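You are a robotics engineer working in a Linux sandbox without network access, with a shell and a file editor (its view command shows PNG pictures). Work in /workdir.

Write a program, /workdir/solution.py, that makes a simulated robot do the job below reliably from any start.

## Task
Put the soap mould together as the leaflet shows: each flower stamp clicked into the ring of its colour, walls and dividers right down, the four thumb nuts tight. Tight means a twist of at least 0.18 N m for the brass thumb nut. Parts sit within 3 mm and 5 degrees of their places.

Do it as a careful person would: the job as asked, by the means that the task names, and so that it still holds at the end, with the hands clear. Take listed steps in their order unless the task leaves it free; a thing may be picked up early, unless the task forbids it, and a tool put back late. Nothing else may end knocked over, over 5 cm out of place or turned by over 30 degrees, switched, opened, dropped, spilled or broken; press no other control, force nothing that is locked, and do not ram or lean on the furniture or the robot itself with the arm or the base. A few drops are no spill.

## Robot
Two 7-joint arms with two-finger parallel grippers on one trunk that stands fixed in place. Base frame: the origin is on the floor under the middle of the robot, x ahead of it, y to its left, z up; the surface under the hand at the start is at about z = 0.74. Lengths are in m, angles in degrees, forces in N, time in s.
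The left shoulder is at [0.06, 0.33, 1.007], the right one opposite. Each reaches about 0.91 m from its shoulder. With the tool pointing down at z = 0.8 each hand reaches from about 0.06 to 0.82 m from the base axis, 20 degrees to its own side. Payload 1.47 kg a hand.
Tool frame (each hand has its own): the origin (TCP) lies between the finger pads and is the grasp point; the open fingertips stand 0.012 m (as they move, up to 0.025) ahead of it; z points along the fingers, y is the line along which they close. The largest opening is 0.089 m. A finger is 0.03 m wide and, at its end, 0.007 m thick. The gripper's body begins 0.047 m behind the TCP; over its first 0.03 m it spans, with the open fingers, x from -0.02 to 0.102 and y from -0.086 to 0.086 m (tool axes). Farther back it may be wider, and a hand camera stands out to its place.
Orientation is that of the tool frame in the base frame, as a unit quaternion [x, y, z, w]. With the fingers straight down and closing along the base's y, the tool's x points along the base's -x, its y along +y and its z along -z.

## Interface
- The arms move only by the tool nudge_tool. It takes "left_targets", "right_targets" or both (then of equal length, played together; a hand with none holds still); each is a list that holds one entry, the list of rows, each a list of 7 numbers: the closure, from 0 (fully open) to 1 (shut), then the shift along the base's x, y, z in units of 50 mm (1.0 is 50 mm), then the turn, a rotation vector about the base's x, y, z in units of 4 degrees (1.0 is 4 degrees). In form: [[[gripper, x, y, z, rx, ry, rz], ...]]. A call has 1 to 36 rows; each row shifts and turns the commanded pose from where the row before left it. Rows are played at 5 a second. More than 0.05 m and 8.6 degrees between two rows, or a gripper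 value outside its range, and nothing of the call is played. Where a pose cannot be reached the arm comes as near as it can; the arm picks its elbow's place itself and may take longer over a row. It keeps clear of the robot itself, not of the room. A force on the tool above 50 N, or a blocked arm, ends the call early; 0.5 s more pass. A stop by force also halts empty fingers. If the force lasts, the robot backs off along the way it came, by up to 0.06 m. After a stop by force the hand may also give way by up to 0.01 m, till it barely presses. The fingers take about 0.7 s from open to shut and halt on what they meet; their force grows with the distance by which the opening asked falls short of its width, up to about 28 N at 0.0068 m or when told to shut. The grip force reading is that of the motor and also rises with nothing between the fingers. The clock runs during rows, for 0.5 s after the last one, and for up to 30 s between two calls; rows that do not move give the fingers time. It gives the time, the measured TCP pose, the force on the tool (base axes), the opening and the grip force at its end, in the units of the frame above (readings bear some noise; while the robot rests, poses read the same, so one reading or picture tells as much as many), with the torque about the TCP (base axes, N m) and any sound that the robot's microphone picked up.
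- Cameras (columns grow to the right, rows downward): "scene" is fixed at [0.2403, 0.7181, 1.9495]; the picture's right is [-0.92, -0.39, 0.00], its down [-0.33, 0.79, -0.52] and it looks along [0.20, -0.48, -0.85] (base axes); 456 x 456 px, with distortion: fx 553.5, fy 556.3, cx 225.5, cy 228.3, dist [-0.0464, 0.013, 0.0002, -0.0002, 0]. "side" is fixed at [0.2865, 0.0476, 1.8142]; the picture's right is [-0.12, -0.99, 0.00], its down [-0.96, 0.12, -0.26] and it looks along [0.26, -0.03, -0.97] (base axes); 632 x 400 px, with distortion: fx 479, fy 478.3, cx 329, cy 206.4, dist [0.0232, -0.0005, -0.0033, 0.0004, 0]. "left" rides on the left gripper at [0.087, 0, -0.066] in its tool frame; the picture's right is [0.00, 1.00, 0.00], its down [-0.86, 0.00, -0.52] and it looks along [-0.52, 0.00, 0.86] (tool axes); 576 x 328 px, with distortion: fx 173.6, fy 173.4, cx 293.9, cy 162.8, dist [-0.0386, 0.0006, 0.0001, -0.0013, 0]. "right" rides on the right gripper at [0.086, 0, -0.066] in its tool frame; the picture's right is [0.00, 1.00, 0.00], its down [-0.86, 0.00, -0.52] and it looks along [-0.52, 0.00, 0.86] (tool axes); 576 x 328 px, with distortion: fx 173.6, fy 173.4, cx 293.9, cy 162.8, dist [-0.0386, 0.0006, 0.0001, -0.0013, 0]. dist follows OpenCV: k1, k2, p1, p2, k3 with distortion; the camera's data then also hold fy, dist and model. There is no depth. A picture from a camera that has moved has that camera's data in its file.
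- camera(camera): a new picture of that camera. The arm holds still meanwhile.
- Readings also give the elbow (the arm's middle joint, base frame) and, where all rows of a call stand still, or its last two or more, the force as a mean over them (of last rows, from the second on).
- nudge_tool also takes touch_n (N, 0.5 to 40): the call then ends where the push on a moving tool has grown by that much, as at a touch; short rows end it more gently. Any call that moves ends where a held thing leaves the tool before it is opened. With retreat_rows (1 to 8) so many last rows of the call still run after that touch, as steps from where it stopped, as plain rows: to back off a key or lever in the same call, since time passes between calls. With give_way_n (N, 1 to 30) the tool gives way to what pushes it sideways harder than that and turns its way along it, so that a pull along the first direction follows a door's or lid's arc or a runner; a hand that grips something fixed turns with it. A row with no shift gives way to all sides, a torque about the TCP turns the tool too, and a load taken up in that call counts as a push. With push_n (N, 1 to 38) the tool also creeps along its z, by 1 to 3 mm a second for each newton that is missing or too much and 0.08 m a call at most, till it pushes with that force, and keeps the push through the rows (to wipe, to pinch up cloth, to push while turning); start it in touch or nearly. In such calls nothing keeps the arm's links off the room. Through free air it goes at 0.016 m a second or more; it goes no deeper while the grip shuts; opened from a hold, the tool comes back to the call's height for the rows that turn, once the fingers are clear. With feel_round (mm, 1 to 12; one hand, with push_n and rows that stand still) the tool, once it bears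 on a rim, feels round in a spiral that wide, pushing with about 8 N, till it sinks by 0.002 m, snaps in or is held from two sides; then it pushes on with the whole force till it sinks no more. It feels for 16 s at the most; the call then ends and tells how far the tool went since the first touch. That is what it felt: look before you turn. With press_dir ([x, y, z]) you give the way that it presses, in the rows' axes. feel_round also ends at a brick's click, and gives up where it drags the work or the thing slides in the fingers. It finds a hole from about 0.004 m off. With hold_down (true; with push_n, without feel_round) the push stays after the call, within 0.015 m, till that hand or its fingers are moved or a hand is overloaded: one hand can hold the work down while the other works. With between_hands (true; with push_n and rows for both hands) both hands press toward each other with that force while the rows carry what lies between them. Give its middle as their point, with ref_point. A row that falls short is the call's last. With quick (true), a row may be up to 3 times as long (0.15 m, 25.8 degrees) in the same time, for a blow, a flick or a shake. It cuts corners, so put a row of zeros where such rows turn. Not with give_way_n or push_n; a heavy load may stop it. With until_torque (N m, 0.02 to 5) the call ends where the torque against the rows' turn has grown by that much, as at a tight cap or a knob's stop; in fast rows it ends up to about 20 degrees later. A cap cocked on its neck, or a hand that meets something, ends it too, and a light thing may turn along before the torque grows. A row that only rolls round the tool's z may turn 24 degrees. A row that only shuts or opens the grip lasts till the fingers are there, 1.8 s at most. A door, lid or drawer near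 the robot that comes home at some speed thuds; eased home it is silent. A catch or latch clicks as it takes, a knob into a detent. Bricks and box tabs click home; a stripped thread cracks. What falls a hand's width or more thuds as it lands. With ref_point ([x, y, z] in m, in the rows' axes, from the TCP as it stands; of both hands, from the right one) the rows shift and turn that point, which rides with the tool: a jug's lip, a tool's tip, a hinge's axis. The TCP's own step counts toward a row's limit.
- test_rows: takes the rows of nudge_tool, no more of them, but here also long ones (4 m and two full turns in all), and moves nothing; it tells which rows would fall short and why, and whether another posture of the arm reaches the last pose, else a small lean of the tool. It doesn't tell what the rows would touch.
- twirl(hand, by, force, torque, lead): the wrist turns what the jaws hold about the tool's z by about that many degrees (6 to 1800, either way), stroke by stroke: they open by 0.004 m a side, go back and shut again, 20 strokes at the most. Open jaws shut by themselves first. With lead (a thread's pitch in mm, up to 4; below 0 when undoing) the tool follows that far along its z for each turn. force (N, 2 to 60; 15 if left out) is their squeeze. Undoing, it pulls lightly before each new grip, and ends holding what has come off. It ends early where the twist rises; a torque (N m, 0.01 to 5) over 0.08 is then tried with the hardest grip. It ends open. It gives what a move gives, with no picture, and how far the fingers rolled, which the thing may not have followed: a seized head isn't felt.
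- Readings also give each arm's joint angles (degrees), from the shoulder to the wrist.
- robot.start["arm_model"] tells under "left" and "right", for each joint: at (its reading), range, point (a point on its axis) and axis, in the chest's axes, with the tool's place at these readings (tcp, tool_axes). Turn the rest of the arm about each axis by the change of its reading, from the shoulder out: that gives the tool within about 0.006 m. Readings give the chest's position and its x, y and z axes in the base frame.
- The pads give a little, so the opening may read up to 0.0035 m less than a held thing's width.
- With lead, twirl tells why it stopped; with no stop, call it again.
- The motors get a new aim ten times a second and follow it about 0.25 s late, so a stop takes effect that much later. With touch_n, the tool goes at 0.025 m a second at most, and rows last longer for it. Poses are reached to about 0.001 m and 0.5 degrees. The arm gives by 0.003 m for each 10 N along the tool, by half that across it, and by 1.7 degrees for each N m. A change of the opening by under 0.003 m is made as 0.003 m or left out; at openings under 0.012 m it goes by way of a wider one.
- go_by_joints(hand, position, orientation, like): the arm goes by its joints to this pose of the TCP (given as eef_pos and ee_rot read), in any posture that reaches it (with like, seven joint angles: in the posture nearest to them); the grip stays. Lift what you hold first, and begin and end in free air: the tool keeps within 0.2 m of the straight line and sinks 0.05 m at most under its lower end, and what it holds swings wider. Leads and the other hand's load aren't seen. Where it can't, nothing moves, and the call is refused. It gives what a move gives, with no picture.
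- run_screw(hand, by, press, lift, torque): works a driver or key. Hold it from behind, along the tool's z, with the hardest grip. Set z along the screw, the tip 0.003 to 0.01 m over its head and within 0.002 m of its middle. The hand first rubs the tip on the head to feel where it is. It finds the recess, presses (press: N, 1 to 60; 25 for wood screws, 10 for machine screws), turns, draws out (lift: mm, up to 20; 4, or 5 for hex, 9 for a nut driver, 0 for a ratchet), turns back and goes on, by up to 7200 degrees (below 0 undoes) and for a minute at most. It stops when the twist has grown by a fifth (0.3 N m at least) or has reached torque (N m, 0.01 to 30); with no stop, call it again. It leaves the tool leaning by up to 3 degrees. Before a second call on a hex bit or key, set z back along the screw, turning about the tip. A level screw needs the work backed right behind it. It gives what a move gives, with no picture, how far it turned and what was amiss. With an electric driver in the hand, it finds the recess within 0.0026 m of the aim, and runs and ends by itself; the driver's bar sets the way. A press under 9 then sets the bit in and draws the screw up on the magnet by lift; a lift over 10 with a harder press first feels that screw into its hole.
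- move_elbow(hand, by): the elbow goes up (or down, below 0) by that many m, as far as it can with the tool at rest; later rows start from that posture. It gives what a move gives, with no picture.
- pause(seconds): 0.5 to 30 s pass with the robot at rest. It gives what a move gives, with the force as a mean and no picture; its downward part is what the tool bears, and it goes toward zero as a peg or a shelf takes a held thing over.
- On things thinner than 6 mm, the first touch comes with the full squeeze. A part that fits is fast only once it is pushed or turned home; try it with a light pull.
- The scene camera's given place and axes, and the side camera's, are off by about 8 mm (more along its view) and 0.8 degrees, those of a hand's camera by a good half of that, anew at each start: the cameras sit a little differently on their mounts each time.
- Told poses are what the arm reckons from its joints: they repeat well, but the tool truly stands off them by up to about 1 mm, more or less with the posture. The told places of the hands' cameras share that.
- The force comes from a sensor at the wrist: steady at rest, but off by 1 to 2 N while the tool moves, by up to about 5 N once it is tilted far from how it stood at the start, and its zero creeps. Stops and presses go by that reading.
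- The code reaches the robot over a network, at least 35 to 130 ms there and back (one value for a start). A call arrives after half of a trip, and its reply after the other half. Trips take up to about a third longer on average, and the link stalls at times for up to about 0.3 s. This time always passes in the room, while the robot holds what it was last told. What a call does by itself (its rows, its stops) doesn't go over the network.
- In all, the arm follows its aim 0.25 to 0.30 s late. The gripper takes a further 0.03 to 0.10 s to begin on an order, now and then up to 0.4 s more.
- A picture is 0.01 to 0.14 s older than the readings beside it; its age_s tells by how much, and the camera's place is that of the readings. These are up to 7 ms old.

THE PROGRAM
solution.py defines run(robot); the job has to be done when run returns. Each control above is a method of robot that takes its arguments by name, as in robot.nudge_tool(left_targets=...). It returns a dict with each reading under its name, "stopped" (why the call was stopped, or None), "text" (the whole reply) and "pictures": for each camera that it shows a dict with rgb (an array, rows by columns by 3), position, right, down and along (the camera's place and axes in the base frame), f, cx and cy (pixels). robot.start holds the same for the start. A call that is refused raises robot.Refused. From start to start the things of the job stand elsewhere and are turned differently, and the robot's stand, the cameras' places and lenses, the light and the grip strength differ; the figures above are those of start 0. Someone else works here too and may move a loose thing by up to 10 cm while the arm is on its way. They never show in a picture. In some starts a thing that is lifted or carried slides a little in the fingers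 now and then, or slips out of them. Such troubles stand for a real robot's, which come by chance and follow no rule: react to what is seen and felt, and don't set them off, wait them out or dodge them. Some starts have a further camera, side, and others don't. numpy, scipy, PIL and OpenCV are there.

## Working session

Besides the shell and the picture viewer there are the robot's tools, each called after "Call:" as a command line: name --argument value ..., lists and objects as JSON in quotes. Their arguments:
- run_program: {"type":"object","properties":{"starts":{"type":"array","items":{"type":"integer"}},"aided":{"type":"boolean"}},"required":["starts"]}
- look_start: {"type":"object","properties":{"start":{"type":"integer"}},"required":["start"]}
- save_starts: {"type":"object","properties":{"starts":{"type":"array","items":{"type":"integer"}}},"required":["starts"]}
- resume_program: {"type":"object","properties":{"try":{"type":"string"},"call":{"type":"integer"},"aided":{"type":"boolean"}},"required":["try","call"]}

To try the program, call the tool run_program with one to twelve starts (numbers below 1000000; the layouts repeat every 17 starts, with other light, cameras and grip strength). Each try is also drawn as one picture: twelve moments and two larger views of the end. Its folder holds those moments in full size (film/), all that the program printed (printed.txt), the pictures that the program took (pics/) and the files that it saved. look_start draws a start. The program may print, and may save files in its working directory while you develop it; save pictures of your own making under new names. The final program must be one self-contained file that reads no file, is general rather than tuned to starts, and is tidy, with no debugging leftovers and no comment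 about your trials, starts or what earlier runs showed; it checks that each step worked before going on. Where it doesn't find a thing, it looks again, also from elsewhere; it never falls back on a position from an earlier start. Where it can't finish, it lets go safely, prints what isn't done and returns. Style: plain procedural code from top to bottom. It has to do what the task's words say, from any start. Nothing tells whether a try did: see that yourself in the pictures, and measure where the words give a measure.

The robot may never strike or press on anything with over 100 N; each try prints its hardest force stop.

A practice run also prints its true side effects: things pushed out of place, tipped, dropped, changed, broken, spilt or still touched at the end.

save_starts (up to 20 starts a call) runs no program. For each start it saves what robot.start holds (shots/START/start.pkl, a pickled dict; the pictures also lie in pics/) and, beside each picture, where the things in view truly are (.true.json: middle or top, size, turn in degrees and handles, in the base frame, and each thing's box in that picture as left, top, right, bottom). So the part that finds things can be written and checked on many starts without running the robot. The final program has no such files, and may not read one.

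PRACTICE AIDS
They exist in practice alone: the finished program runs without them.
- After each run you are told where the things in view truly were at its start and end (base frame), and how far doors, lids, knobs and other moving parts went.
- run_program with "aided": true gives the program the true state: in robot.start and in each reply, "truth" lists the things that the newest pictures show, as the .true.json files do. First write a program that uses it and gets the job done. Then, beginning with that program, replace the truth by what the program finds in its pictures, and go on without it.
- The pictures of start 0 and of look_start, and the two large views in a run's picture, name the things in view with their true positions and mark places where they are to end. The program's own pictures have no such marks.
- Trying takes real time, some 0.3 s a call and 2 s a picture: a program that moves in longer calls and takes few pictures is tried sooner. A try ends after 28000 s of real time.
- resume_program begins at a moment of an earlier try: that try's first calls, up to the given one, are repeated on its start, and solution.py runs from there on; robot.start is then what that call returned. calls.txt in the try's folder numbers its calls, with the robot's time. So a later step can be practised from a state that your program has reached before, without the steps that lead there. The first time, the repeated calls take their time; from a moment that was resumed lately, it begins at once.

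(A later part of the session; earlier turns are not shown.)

```bash
cd /workdir && wc -l src/*.py dev/*.py && cat src/00_head.py src/10_shapes.py
```

```text
   105 src/00_head.py
   136 src/10_shapes.py
   174 src/20_edges.py
   179 src/30_find.py
   161 src/35_plan.py
   154 src/40_motion.py
   391 src/50_job.py
    19 dev/cam.py
    33 dev/colstat.py
   150 dev/core.py
    11 dev/crop.py
    17 dev/ed.py
    17 dev/gather.py
    72 dev/geom.py
    79 dev/h2.py
    44 dev/h_dev.py
    19 dev/kin.py
    51 dev/lib.py
    78 dev/log.py
    16 dev/mont.py
    14 dev/ortho.py
    14 dev/resume.py
    10 dev/stat1.py
    15 dev/t1.py
    29 dev/t2.py
    22 dev/t3.py
    38 dev/t4.py
    20 dev/t5.py
    24 dev/t6.py
    13 dev/t_f2.py
    11 dev/t_f3.py
    17 dev/t_find.py
    15 dev/t_lay.py
     8 dev/t_maps.py
    17 dev/t_plan.py
    30 dev/t_sim.py
    14 dev/t_survey.py
    63 dev/x_drop.py
  2280 total
"""Assembles the soap mould: stamps, side walls, end walls, dividers, clamp bars, thumb nuts.

Things are found by their colour in the hands' pictures and then measured by fitting their edges.
Poses are 4 x 4 matrices in the base frame; lengths are in m and angles in degrees.
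"""
from itertools import product

import cv2
import numpy as np
from numpy.linalg import inv, norm
from scipy.optimize import linear_sum_assignment
from scipy.spatial import cKDTree
from scipy.spatial.transform import Rotation

TABLE = 0.74
SHOULDER = {"left": np.array([0.06, 0.33, 1.007]), "right": np.array([0.06, -0.33, 1.007])}
SIDE = {"left": 1, "right": -1}
OTHER = {"left": "right", "right": "left"}
WIDEST = 0.089
REACH, EASY_REACH = 0.645, 0.64  # from the shoulder to the wrist's middle: at the most, and for work
CLEAR_Z = 0.845  # above this, nothing on the table is in the way
TURN_X = 0.58  # up to here the hands can turn without nearing the leaflet
HOVER = 0.05  # from this far above a part the hand looks at it before going down
TABLE_VIEWS = [(0.54, 0.42, 1.02, 270), (0.56, 0.13, 1.02, 270), (0.6, 0.12, 1.0, 180), (0.66, 0.38, 1.0, 180),
               (0.5, 0.36, 1.0, 150)]
BOARD_VIEWS = [(0.9, 90), (0.93, 20), (0.93, 170), (0.9, 250)]

# The kit: heights, and places in the frame of the board's top.
BOARD, WALL, BAR, STAMP, NUT, STUD, RACK = 0.02, 0.045, 0.012, 0.0112, 0.0163, 0.066, 0.008
STUD_X, STUD_Y = 0.108, 0.0875
STUDS = [(x, y) for x in (-STUD_X, STUD_X) for y in (-STUD_Y, STUD_Y)]
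RINGS = [(x, y) for x in (-0.055, 0, 0.055) for y in (-0.04, 0.04)]

# Colours as red and blue against green (logarithms), less the table's.
TINTS = {"table": (0, 0), "white": (0.15, 0.07), "yellow": (0.3, -0.4), "brown": (0.41, -0.13), "pale": (0.26, -0.1),
         "blue": (-0.08, 0.27), "orange": (0.48, -0.5), "purple": (0.41, 0.52), "green": (-0.24, -0.29)}
CELL, MAP_CORNER = 0.002, (0.15, -0.8)

# For each kind: its length and width on the table's map, the heights at which its colour shows,
# its width between the fingers, where the tool takes it, and from how far above its place it is guided.
KINDS = {kind: dict(zip(("length", "width", "heights", "thick", "grip", "entry"), row)) for kind, row in {
    "board": (0.26, 0.21, [0.76], 0.008, (0, 0, 0.075), 0),
    "stamp": (0.034, 0.034, [0.743, 0.75], 0.034, (0, 0, 0.0265), 0.008),
    "side wall": (0.244, 0.016, [0.747, 0.783], 0.018, (0, 0, 0.047), STUD),
    "end wall": (0.166, 0.012, [0.745, 0.783], 0.012, (0, 0, 0.047), WALL),
    "long divider": (0.171, 0.005, [0.762, 0.79], 0.003, (0, 0, 0.05), WALL),
    "cross divider": (0.166, 0.005, [0.762, 0.79], 0.003, (-0.025, 0, 0.05), WALL),
    "bar": (0.205, 0.04, [0.75], 0.044, (0, 0.005, 0.026), STUD - WALL),
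    "nut": (0.025, 0.025, [0.746, 0.754], 0.026, (0, 0, 0.029), STUD - WALL - BAR)}.items()}
ROUND, ONE_WAY, DIVIDERS = ("stamp", "nut"), ("side wall", "end wall", "bar"), ("long divider", "cross divider")
KIT = [("side wall", "white", 2), ("end wall", "blue", 2), ("bar", "pale", 2), ("cross divider", "yellow", 3),
       ("stamp", "orange", 2), ("stamp", "purple", 2), ("stamp", "green", 2), ("nut", "yellow orange", 4)]
STEPS = ("stamp", "side wall", "end wall", "long divider", "cross divider", "bar", "nut")

state = {}


class Trouble(Exception):
    """A step did not work."""


# ---------------------------------------------------------------- poses

def pose(x=0.0, y=0.0, z=0.0, yaw=0.0):
    c, s = np.cos(np.radians(yaw)), np.sin(np.radians(yaw))
    return np.array([[c, -s, 0, x], [s, c, 0, y], [0, 0, 1, z], [0, 0, 0, 1.0]])


def twist(v):
    """The pose of a shift and a rotation vector (radians)."""
    T = np.eye(4)
    T[:3, :3] = Rotation.from_rotvec(v[3:]).as_matrix()
    T[:3, 3] = v[:3]
    return T


def untwist(T):
    return np.r_[T[:3, 3], Rotation.from_matrix(T[:3, :3]).as_rotvec()]


def apply(T, points):
    return np.asarray(points) @ T[:3, :3].T + T[:3, 3]


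def wrap(angle):
    return (angle + 180) % 360 - 180


def yaw_of(T):
    return np.degrees(np.arctan2(-T[0, 1], T[1, 1]))


def raised(T, by):
    return pose(z=by) @ T


def at_height(T, z):
    return raised(T, z - T[2, 3])


def tool_pose(x, y, z, yaw, lean=0.0):
    """The tool pointing down with its camera looking along yaw; lean tips the fingers that way."""
    return pose(x, y, z, yaw) @ twist([0, 0, 0, 0, np.pi - np.radians(lean), 0])


# ---------------------------------------------------------------- the shapes of the parts
# An edge point is a row: place (3), direction (3), look (0 a step, 1 a dark line, -1 a bright one), the edge's number.

def line(a, b, bright=False):
    a, b = np.array(a, float), np.array(b, float)
    length = norm(b - a)
    count = int(np.clip(length / 0.0033, 2, 60))
    margin = min(0.0015 / length, 0.35)
    along = np.linspace(margin, 1 - margin, count)[:, None]
    return np.c_[a + (b - a) * along, np.tile((b - a) / length, (count, 1)), np.zeros(count) - bright]


def circle(x, y, z, radius, count, printed=False):
    t = np.arange(count) * 2 * np.pi / count
    return np.c_[x + radius * np.cos(t), y + radius * np.sin(t), z + 0 * t,
                 -np.sin(t), np.cos(t), 0 * t, printed + 0 * t]


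def prism(corners, low, high, upright=False):
    place = (lambda p, h: (p[0], h, p[1])) if upright else (lambda p, h: (p[0], p[1], h))
    return [line(place(p, g), place(q, h)) for a, b in zip(corners, corners[1:] + corners[:1])
            for p, g, q, h in ((a, low, b, low), (a, high, b, high), (a, low, a, high))]


def notched(length, width, cuts):
    """A rectangle (half sizes) with cuts (place, half width, depth) in its upper side: corners, solid tiles."""
    corners = [(-length, -width), (length, -width), (length, width)]
    for x, w, d in cuts[::-1]:
        corners += [(x + w, width), (x + w, width - d), (x - w, width - d), (x - w, width)]
    ends = [-length] + [v for x, w, d in cuts for v in (x - w, x + w)] + [length]
    tiles = [(a, -width, b, width) for a, b in zip(ends[::2], ends[1::2])]
    return corners + [(-length, width)], tiles + [(-length, -width, length, width - d) for _, _, d in cuts[:1]]


def shape(edges, boxes=(), posts=()):
    """Edges to look for; boxes (two corners) and posts (x, y, radius, height) that hide what is behind."""
    return {"edges": np.vstack([np.c_[e, np.full(len(e), i)] for i, e in enumerate(edges)]),
            "boxes": np.reshape(boxes, (-1, 6)), "posts": np.reshape(posts, (-1, 4))}


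def wall_shape(length, width, cuts, holes=()):
    corners, tiles = notched(length, width, cuts)
    return shape(prism(corners, 0, WALL) + [circle(x, 0, WALL, 0.0045, 16) for x in holes],
                 [(a, b, 0, c, d, WALL) for a, b, c, d in tiles])


def divider_shape(length, notches, up):
    corners, tiles = notched(length, WALL / 2, [(x, 0.002, 0.023) for x in notches])
    return shape(prism([(x, WALL / 2 + up * z) for x, z in corners], -0.0015, 0.0015, upright=True)
                 + [line((-length, 0, WALL), (length, 0, WALL), bright=True)],
                 [(a, -0.0015, WALL / 2 + min(up * b, up * d), c, 0.0015, WALL / 2 + max(up * b, up * d))
                  for a, b, c, d in tiles])


def bar_shape():
    half = [(0.1025, -0.017), (0.1025, 0.017), (0.076, 0.017), (0.076, 0.027)]
    return shape(prism(half + [(-x, y) for x, y in half[::-1]], 0, BAR)
                 + [circle(x, 0, BAR, 0.0045, 16) for x in (-STUD_Y, STUD_Y)],
                 [(-0.1025, -0.017, 0, 0.1025, 0.017, BAR), (-0.076, 0, 0, 0.076, 0.027, BAR)])


def board_shape():
    sheet = notched(0.081, 0.079, [])[0]
    return shape(prism(notched(0.1297, 0.1047, [])[0], -0.02, -0.001)
                 + [line((*a, 0), (*b, 0)) for a, b in zip(sheet, sheet[1:] + sheet[:1])]
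                 + [circle(x, y, 0, 0.0189, 32, printed=True) for x, y in RINGS],
                 [(-0.1297, -0.1047, -0.02, 0.1297, 0.1047, -0.001)], [(x, y, 0.004, STUD) for x, y in STUDS])


def make_shapes():
    return {
        "board": board_shape(),
        "side wall": wall_shape(0.122, 0.009, [(-0.087, 0.0065, 0.005), (-0.0275, 0.002, 0.005),
                                               (0.0275, 0.002, 0.005), (0.087, 0.0065, 0.005)], (-STUD_X, STUD_X)),
        "end wall": wall_shape(0.083, 0.006, [(0, 0.002, 0.005)]),
        "long divider": divider_shape(0.0855, (-0.0275, 0.0275), 1),
        "cross divider": divider_shape(0.083, (0,), -1),
        "bar": bar_shape(),
        "stamp": shape([circle(0, 0, z, 0.017, 40) for z in (0, STAMP)], posts=[(0, 0, 0.017, STAMP)]),
        "nut": shape([circle(0, 0, NUT, 0.0125, 32), circle(0, 0, NUT, 0.0042, 16)], posts=[(0, 0, 0.0125, NUT)]),
        "rack": shape([line((0, 0, 0), (0.01, 0, 0))], [(-0.07, -0.078, 0, 0.07, 0.078, 0.018)]),
    }


def outline(body):
    return apply(body["pose"], state["shapes"][body["kind"]]["edges"][::3, :3])


def gap(points, bodies):
    """The least distance from the points to the bodies."""
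    least = 1.0
    for body in bodies:
        form, p = state["shapes"][body["kind"]], apply(inv(body["pose"]), points)
        outside = np.maximum(np.maximum(form["boxes"][:, None, :3] - p, p - form["boxes"][:, None, 3:]), 0)
        least = min(least, norm(outside, axis=2).min(initial=1))
        for x, y, radius, height in form["posts"]:
            outside = np.maximum([np.hypot(p[:, 0] - x, p[:, 1] - y) - radius, np.maximum(-p[:, 2], p[:, 2] - height)], 0)
            least = min(least, norm(outside, axis=0).min())
    return least


def others(body, near=None, within=0.3):
    """The other bodies round this one, or round the pose near."""
    near = body["pose"] if near is None else near
    return [b for b in state["bodies"] if b is not body and norm((b["pose"] - near)[:2, 3]) < within]


def loose():
    """The parts that are still to be fitted."""
    return [b for b in state["bodies"] if b["kind"] not in ("board", "rack") and "place" not in b]


def mould():
    """The board and the parts that are fitted to it."""
    return [state["board"]] + [b for b in state["bodies"] if "place" in b]


def set_mould(T):
    motion = T @ inv(state["board"]["pose"])
    for body in mould():
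        body["pose"] = motion @ body["pose"]


def fingertip(opening):
    """How far ahead of the tool's origin the fingers end."""
    return np.interp(opening, [0, 0.018, 0.034, 0.045, 0.06, 0.089], [0.025, 0.0255, 0.025, 0.0237, 0.021, 0.0125])


def gripper_points(opening):
    """Points on the fingers, on the gripper's body and on its camera, in the tool's frame."""
    fingers = [(x, side * (opening / 2 + out * (0.007 + 0.3 * up)), fingertip(opening) - up) for side in (-1, 1)
               for up in (0, 0.015, 0.03, 0.045) for out in (0, 1) for x in (-0.015, -0.005, 0.005, 0.015)]
    body = [(x, y, -0.047) for x in (-0.02, 0, 0.02) for y in np.linspace(-0.086, 0.086, 11)]
    return np.array(fingers + body + [(x, y, -0.047) for x in (0.05, 0.075, 0.102) for y in (-0.015, 0, 0.015)])
```

```bash
cd /workdir && cat src/20_edges.py src/30_find.py
```

```text
# ---------------------------------------------------------------- measuring by edges

def make_shot(hand, picture):
    told = np.eye(4)
    told[:3, :3] = Rotation.from_matrix(np.array([picture[k] for k in ("right", "down", "along")]).T).as_matrix()
    told[:3, 3] = picture["position"]
    image = np.asarray(picture["rgb"], np.float32)
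    smooth = cv2.GaussianBlur(image, (0, 0), 1)
    dark = ((smooth.max(2) < 80) & (np.ptp(smooth, axis=2) < 22)).astype(np.uint8)
    dark[:185] = 0
    regions = cv2.connectedComponents(cv2.morphologyEx(dark, cv2.MORPH_OPEN, np.ones((5, 5), np.uint8)))[1]
    gripper = np.isin(regions, regions[275:]) & (regions > 0)
    gripper[296:] = True
    gripper = cv2.dilate(gripper.astype(np.uint8), np.ones((9, 9), np.uint8))
    return {"hand": hand, "image": image, "clear": gripper == 0, "told": told, "dist": picture["dist"],
            "f": np.array([picture["f"], picture["fy"]]), "c": np.array([picture["cx"], picture["cy"]])}


def eye(shot):
    return shot["told"] @ state["mount"][shot["hand"]]


def pixels(shot, points):
    """Where points, given in the camera's frame, lie in the picture."""
    x, y = (points[:, :2] / np.maximum(points[:, 2:], 1e-4)).T
    k1, k2, p1, p2, k3 = shot["dist"]
    r = np.minimum(x * x + y * y, 6)
    gain = 1 + r * (k1 + r * (k2 + r * k3))
    return np.c_[x * gain + 2 * p1 * x * y + p2 * (r + 2 * x * x),
                 y * gain + 2 * p2 * x * y + p1 * (r + 2 * y * y)] * shot["f"] + shot["c"]


def project(shot, points):
    return pixels(shot, apply(inv(eye(shot)), points))


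def hidden(points, origin, bodies):
    """Which of the points the bodies hide from origin."""
    out = np.zeros(len(points), bool)
    for body in bodies:
        form, back = state["shapes"][body["kind"]], inv(body["pose"])
        a = apply(back, origin)
        d = apply(back, points) - a
        d[np.abs(d) < 1e-9] = 1e-9
        t0, t1 = (form["boxes"][:, None, :3] + 1e-4 - a) / d, (form["boxes"][:, None, 3:] - 1e-4 - a) / d
        low, high = np.minimum(t0, t1).max(2), np.maximum(t0, t1).min(2)
        out |= ((low < high) & (low < 1) & (high > 0)).any(0)
        for x, y, radius, height in form["posts"]:
            e = a[:2] - (x, y)
            square, dot = (d[:, :2] ** 2).sum(1), d[:, :2] @ e
            root = np.sqrt(np.maximum(dot ** 2 - square * (e @ e - (radius - 1e-4) ** 2), 0))
            t0, t1 = (1e-4 - a[2]) / d[:, 2], (height - 1e-4 - a[2]) / d[:, 2]
            low = np.maximum((-dot - root) / square, np.minimum(t0, t1))
            high = np.minimum((-dot + root) / square, np.maximum(t0, t1))
            out |= (low < high) & (low < 1) & (high > 0)
    return out


def in_picture(shot, uv):
    inside = (uv > 3).all(1) & (uv < np.array(shot["clear"].shape[::-1]) - 4).all(1)
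    inside[inside] = shot["clear"][tuple(np.rint(uv[inside]).astype(int).T[::-1])]
    return inside


def visible_edges(shot, body):
    """The body's edge points that show and have no edge close beside them, with their pixels and normals."""
    form, camera = state["shapes"][body["kind"]], eye(shot)
    origin = apply(inv(body["pose"]), camera[:3, 3])
    edges = [form["edges"]]
    for x, y, radius, height in form["posts"]:
        toward = np.arctan2(origin[1] - y, origin[0] - x)
        spread = np.arccos(radius / max(radius, np.hypot(origin[0] - x, origin[1] - y)))
        for angle in (toward - spread, toward + spread):
            foot = (x + radius * np.cos(angle), y + radius * np.sin(angle))
            rim = line((*foot, 0), (*foot, height))
            edges.append(np.c_[rim, np.full(len(rim), -len(edges))])
    edges = np.vstack(edges)
    T = inv(camera) @ body["pose"]
    points = apply(T, edges[:, :3])
    uv = pixels(shot, points)
    along = pixels(shot, points + 1e-4 * edges[:, 3:6] @ T[:3, :3].T) - uv
    length = norm(along, axis=1) + 1e-9
    normal = np.c_[-along[:, 1], along[:, 0]] / length[:, None]
    far_enough = points[:, 2] > np.where(edges[:, 6] < 0, 0.16, 0.02)  # from nearer, a bright line has two edges
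    i = np.flatnonzero(in_picture(shot, uv) & far_enough & (length * points[:, 2] > 2e-5 * shot["f"][0]))
    i = i[~hidden(apply(body["pose"], edges[i, :3]), camera[:3, 3], others(body, within=0.25) + [body])]
    if len(i) > 1:
        a, b = i[cKDTree(uv[i]).query_pairs(7, output_type="ndarray").T]
        apart = np.abs(((uv[b] - uv[a]) * normal[a]).sum(1))
        rivals = (edges[a, 7] != edges[b, 7]) & (edges[a, 6] >= 0) & (edges[b, 6] >= 0)
        close = rivals & (np.abs((normal[a] * normal[b]).sum(1)) > 0.9) & (0.3 < apart) & (apart < 3)
        i = np.setdiff1d(i, np.r_[a[close], b[close]])
    return edges[i], uv[i], normal[i]


def seek_edges(shot, edges, uv, normal, reach):
    """How far along its normal the picture's edge lies from each point (px), and how strong it is."""
    steps = np.arange(-reach - 2.5, reach + 2.6, 0.5)
    profile = 0
    for aside in (-0.8, 0, 0.8):
        q = ((uv + aside * normal[:, ::-1] * (1, -1))[:, None] + steps[:, None] * normal[:, None]).astype(np.float32)
        profile = profile + cv2.remap(shot["image"], q[..., 0], q[..., 1], cv2.INTER_CUBIC,
                                      borderMode=cv2.BORDER_REPLICATE) / 3
    top = profile.max((1, 2), keepdims=True) + 1
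    p = (np.maximum(profile, 0) / top) ** 2.1 * top / 1.45  # blur is symmetric only in linear light
    step = norm(p[:, 6:-2] + p[:, 5:-3] - p[:, 3:-5] - p[:, 2:-6], axis=2) / 3
    stripe = np.maximum(edges[:, 6:7] * (p[:, 8:] + p[:, :-8] - p[:, 3:-5] - p[:, 5:-3]).sum(2), 0) / 5
    strength, steps = np.where(edges[:, 6:7] != 0, stripe, step), steps[5:-5]
    middle = strength[:, 1:-1]
    score = middle * ((middle >= strength[:, :-2]) & (middle > strength[:, 2:])) * np.exp(-(steps / reach) ** 2)
    rows, best = np.arange(len(uv)), score.argmax(1)
    a, b, c = (strength[rows, best + k] for k in range(3))
    return steps[best] + 0.25 * (a - c) / np.minimum(a - 2 * b + c, -1e-6), np.where(score[rows, best] > 0, b, 0)


def agreement(shots, body):
    """The share of the body's visible edge points that the pictures confirm, and the number of these points."""
    good = total = 0
    for shot in shots:
        edges, uv, normal = visible_edges(shot, body)
        if len(uv):
            offset, strength = seek_edges(shot, edges, uv, normal, 2)
            good, total = good + ((np.abs(offset) < 0.8) & (strength > 5)).sum(), total + len(uv)
    return good / max(total, 1), total


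def fit(shots, groups, reaches, mounts=()):
    """Moves the groups till their edges match the pictures.

    A group is (bodies that move as one, a frame, how far off they may be: mm and degrees about that frame's axes).
    The cameras' mounts of the hands in mounts are fitted along with them.
    """
    frames = [frame for _, frame, _ in groups]
    spread = np.ravel([s for _, _, s in groups] + [(5, 5, 5, 0.6, 0.6, 0.6)] * len(mounts))
    spread = spread * np.tile([1e-3] * 3 + [np.pi / 180] * 3, len(spread) // 6)
    moved = np.zeros(len(spread))
    for reach in reaches:
        found = []
        for shot in shots:
            for g, (bodies, _, _) in enumerate(groups):
                for body in bodies:
                    edges, uv, normal = visible_edges(shot, body)
                    if len(uv):
                        offset, strength = seek_edges(shot, edges, uv, normal, reach)
                        k = strength > 5
                        found.append((shot, g, apply(inv(frames[g]) @ body["pose"], edges[k, :3]),
                                      (uv + normal * offset[:, None])[k], normal[k],
                                      np.hypot(0.15, 3 / strength[k]) * max(1, reach / 2)))
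        for _ in range(4):
            matrix, pull = np.diag(spread ** -2), -moved / spread ** 2
            for shot, g, local, seen, normal, sigma in found:
                T = inv(eye(shot)) @ frames[g]
                points = apply(T, local)
                uv = pixels(shot, points)
                error = ((seen - uv) * normal).sum(1)
                slope = np.stack([((pixels(shot, points + d) - uv) * normal).sum(1) / 1e-5 for d in np.eye(3) * 1e-5], 1)
                J, columns = np.c_[slope @ T[:3, :3], np.cross(local, slope @ T[:3, :3])], 6 * g + np.arange(6)
                if shot["hand"] in mounts:
                    J = np.c_[J, -slope, -np.cross(points, slope)]
                    columns = np.r_[columns, 6 * (len(groups) + mounts.index(shot["hand"])) + np.arange(6)]
                weight = 1 / (3 * sigma ** 2 + 1.33 * error ** 2)
                matrix[np.ix_(columns, columns)] += J.T @ (J * weight[:, None])
                pull[columns] += J.T @ (weight * error)
            change = np.linalg.solve(matrix, pull)
            moved += change
            for g, (bodies, _, _) in enumerate(groups):
                motion = frames[g] @ twist(change[6 * g:6 * g + 6]) @ inv(frames[g])
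                frames[g] = motion @ frames[g]
                for body in bodies:
                    body["pose"] = motion @ body["pose"]
            for m, hand in enumerate(mounts, len(groups)):
                state["mount"][hand] = state["mount"][hand] @ twist(change[6 * m:6 * m + 6])


# ---------------------------------------------------------------- finding things by colour

def tint(rgb):
    """Red and blue against green, in logarithms."""
    level = np.log(rgb + 4)
    return level[..., ::2] - level[..., 1:2]


def learn_table_tint(hand, shots):
    """The table's colour is what this camera's colours are judged against."""
    x, y = np.mgrid[0.4:0.8:0.005, -0.5:0.5:0.005].reshape(2, -1)
    samples = []
    for shot in shots:
        uv = project(shot, np.c_[x, y, TABLE + 0 * x])
        column, row = np.rint(uv[in_picture(shot, uv)]).astype(int).T
        samples.append(tint(shot["image"][row, column]))
    samples = np.vstack(samples)
    counts, reds, blues = np.histogram2d(*samples.T, bins=60, range=[(-0.6, 0.6)] * 2)
    i, j = np.unravel_index(cv2.GaussianBlur(counts, (0, 0), 1).argmax(), counts.shape)
    state["table tint"][hand] = np.median(samples[norm(samples - (reds[i] + 0.01, blues[j] + 0.01), axis=1) < 0.06], 0)


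def colour_map(shot, colour):
    if "colours" not in shot:
        tints = tint(cv2.GaussianBlur(shot["image"], (0, 0), 0.6)) - state["table tint"][shot["hand"]]
        distance = np.stack([norm(tints - centre, axis=2) for centre in TINTS.values()])
        shot["colours"] = np.where(distance.min(0) < 0.25, distance.argmin(0), -1)
    return np.isin(shot["colours"], [list(TINTS).index(name) for name in colour.split()]).astype(np.float32)


def footprints(shots, colour, heights):
    """A map of the table: how surely something of that colour stands at each cell and spans these heights."""
    x, y = np.meshgrid(MAP_CORNER[0] + 5 * CELL * (np.arange(90) + 0.4), MAP_CORNER[1] + 5 * CELL * (np.arange(160) + 0.4))
    total, weights = 0, 1e-3
    for shot in shots:
        inside = weight = 1
        for z in heights:
            points = apply(inv(eye(shot)), np.c_[x.ravel(), y.ravel(), np.full(x.size, z)])
            uv, distance = (cv2.resize(v.reshape(*x.shape, -1).astype(np.float32), None, fx=5, fy=5)
                            for v in (pixels(shot, points), norm(points, axis=1)))
            inside = inside * cv2.remap(colour_map(shot, colour), uv, None, cv2.INTER_LINEAR)
            weight = weight * cv2.remap(shot["clear"].astype(np.float32), uv, None, cv2.INTER_LINEAR)
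        weight = weight * (0.3 / np.maximum(distance, 0.2)) ** 4
        total, weights = total + weight * inside, weights + weight
    return np.float32(total / (weights + 0.02))


def candidates(shots, kind, colour, count):
    """The best places for a thing of this kind, as (score, x, y, yaw)."""
    length, width = KINDS[kind]["length"], KINDS[kind]["width"]
    evidence = footprints(shots, colour, KINDS[kind]["heights"])
    size = int(np.hypot(length, width) / 2 / CELL) + 8
    x, y = np.meshgrid(*[np.arange(-size, size + 1) * CELL] * 2)
    best, best_yaw = np.full(evidence.shape, -1.0), np.zeros(evidence.shape)
    for yaw in range(0, 180, 3) if length > width else [0]:
        u, v = np.abs(apply(pose(yaw=-yaw), np.dstack([x, y, 0 * x])).transpose(2, 0, 1)[:2])
        outside = np.maximum(u - length / 2, v - width / 2) if length > width else np.hypot(u, v) - length / 2
        if kind == "board":
            outside = np.maximum(outside, 0.08 - np.maximum(u, v))
        inner, band = outside < 0, (0.004 < outside) & (outside < 0.012)
        score = cv2.filter2D(evidence, -1, np.float32(inner / inner.sum() - band / band.sum()))
        best_yaw[score > best] = yaw
        best = np.maximum(best, score)
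    found = []
    cells = np.dstack(np.meshgrid(np.arange(best.shape[1]), np.arange(best.shape[0]), [0]))
    cells = cells * CELL + (*MAP_CORNER, 0)
    best[np.min([norm((cells - shoulder)[..., :2], axis=2) for shoulder in SHOULDER.values()], 0) > 0.88] = -1
    while len(found) < count and best.max() > 0.2:
        k = np.unravel_index(best.argmax(), best.shape)
        found.append((best[k], *cells[k][:2], best_yaw[k]))
        u, v, _ = np.abs(apply(inv(pose(*cells[k], best_yaw[k])), cells)).transpose(2, 0, 1)
        best[(u < length * 0.7) & (v < width / 2 + 0.016)] = -1
    return found


def measure(shots, body, reaches=(5, 3, 2)):
    """Fits a thing that lies loose, whichever way round it is; tells how well the pictures agree."""
    kind, results = body["kind"], []
    middle = pose(y=KINDS[kind]["grip"][1])
    for start in [body["pose"]] + [body["pose"] @ middle @ pose(yaw=180) @ inv(middle)] * (kind in ONE_WAY):
        body["pose"] = start
        fit(shots, [([body], pose(*start[:3, 3]), (5, 5, 0.3, 0.01, 0.01, 0.01 if kind in ROUND else 3))], reaches)
        results.append((*agreement(shots, body), body["pose"]))
    share, count, body["pose"] = max(results, key=lambda result: result[0])
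    return share if count >= 20 else 0


def nearest(shots, T, count=4):
    """The pictures that show the place T best."""
    shots = [s for s in shots if in_picture(s, project(s, T[None, :3, 3]))[0]]
    return sorted(shots, key=lambda s: norm((s["told"] - T)[:3, 3]))[:count]


def find(shots, kind, colour, count):
    """Adds up to count loose parts of this kind and colour to the bodies: the likeliest by colour and by edges."""
    found, z = [], TABLE + RACK * (kind in DIVIDERS)
    known = [b for b in state["bodies"] if kind not in DIVIDERS or b["kind"] != "rack"]
    for score, x, y, yaw in candidates(shots, kind, colour, count + 8 if count else 0):
        part = {"kind": kind, "colour": colour, "pose": pose(x, y, z, yaw) @ pose(y=-KINDS[kind]["grip"][1])}
        if gap([(x, y, z + 0.005)], known) > 0.004:
            found.append((score + measure(nearest(shots, part["pose"]), part), part))
    found = [part for merit, part in sorted(found, key=lambda pair: -pair[0])[:count] if merit > 1]
    state["bodies"] += found
    return found


def notches_show(shots, divider):
    """How clearly the divider's upper edge is broken where the long one has its notches."""
    x = np.r_[-0.045:-0.0095:0.001, 0.01:0.0455:0.001]
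    top, found = apply(divider["pose"], np.c_[x, 0 * x, WALL + 0 * x]), [0]
    for shot in nearest(shots, divider["pose"]):
        uv = project(shot, top)
        if in_picture(shot, uv).all():
            colours = cv2.remap(shot["image"], np.float32(uv.reshape(2, -1, 2)), None, cv2.INTER_LINEAR)
            odd = norm(colours - np.median(colours, 1, keepdims=True), axis=2)
            found.append(odd[:, 13:23].max(1).min())
    return np.mean(found)


def sort_dividers(shots):
    """Names the long one among the loose dividers, and puts the rack under them if all three are there."""
    dividers = [part for part in loose() if part["kind"] in DIVIDERS]
    if dividers and all(b["kind"] != "long divider" for b in mould()):
        notches = [notches_show(shots, part) for part in dividers]
        if len(dividers) == 3 or max(notches) > 15:
            dividers[int(np.argmax(notches))]["kind"] = "long divider"
    if len(dividers) == 3:
        x, y = np.mean([part["pose"][:2, 3] for part in dividers], 0)
        state["bodies"] = [b for b in state["bodies"] if b["kind"] != "rack"]
        state["bodies"].append({"kind": "rack", "pose": pose(x, y, TABLE, yaw_of(dividers[0]["pose"]))})


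def calibrate(hand, shots):
    """Finds how this hand's camera sits on its mount, from its pictures of the board."""
    results = []
    for shift in np.vstack([np.zeros(3), np.eye(3), -np.eye(3)]) * 0.008:
        state["mount"][hand], board = pose(*shift), dict(state["board"])
        fit(shots, [([board], board["pose"], (10, 10, 0.01, 0.01, 0.01, 3))], (10, 10, 7, 5, 3, 2, 2), [hand])
        results.append((agreement(shots, board)[0], state["mount"][hand], board["pose"]))
        if results[-1][0] > 0.8:
            break
    share, state["mount"][hand], state["board"]["pose"] = max(results, key=lambda result: result[0])
    return share


def ring_colours(shots):
    """The colour of each of the board's rings, from how its line differs from the sheet beside it."""
    differences = []
    for x, y in RINGS:
        samples = []
        for shot in shots:
            points = [apply(state["board"]["pose"], circle(x, y, 0, r, 48)[:, :3]) for r in (0.0189, 0.0235)]
            on, beside = (project(shot, p) for p in points)
            good = in_picture(shot, on) & in_picture(shot, beside) & ~hidden(points[0], eye(shot)[:3, 3], state["bodies"])
            on, beside = (tint(shot["image"][tuple(np.rint(uv[good]).astype(int).T[::-1])]) for uv in (on, beside))
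            samples.append(on - beside)
        differences.append(np.median(np.vstack(samples), 0))
    names = [colour for kind, colour, count in KIT if kind == "stamp" for _ in range(count)]
    directions = np.array([TINTS[name] for name in names]) - TINTS["white"]
    likeness = np.array(differences) @ (directions.T / norm(directions, axis=1))
    return [names[i] for i in linear_sum_assignment(likeness, maximize=True)[1]]


def on_table(points):
    column, row = np.rint((points[:, :2] - MAP_CORNER) / CELL).astype(int).T
    rows, columns = state["table"].shape
    return state["table"][np.clip(row, 0, rows - 1), np.clip(column, 0, columns - 1)].all()


def map_table(shots):
    """Notes where the table is bare or bears one of the kit's parts."""
    table = (footprints(shots, "table", [TABLE]) > 0.4).astype(np.uint8)
    for body in state["bodies"]:
        if body["kind"] not in DIVIDERS + ("rack",):
            cells = np.rint((outline(body)[:, :2] - MAP_CORNER) / CELL).astype(np.int32)
            cv2.fillConvexPoly(table, cv2.convexHull(cells), 1)
    state["table"] = cv2.morphologyEx(table, cv2.MORPH_CLOSE, np.ones((25, 25), np.uint8)) > 0
```

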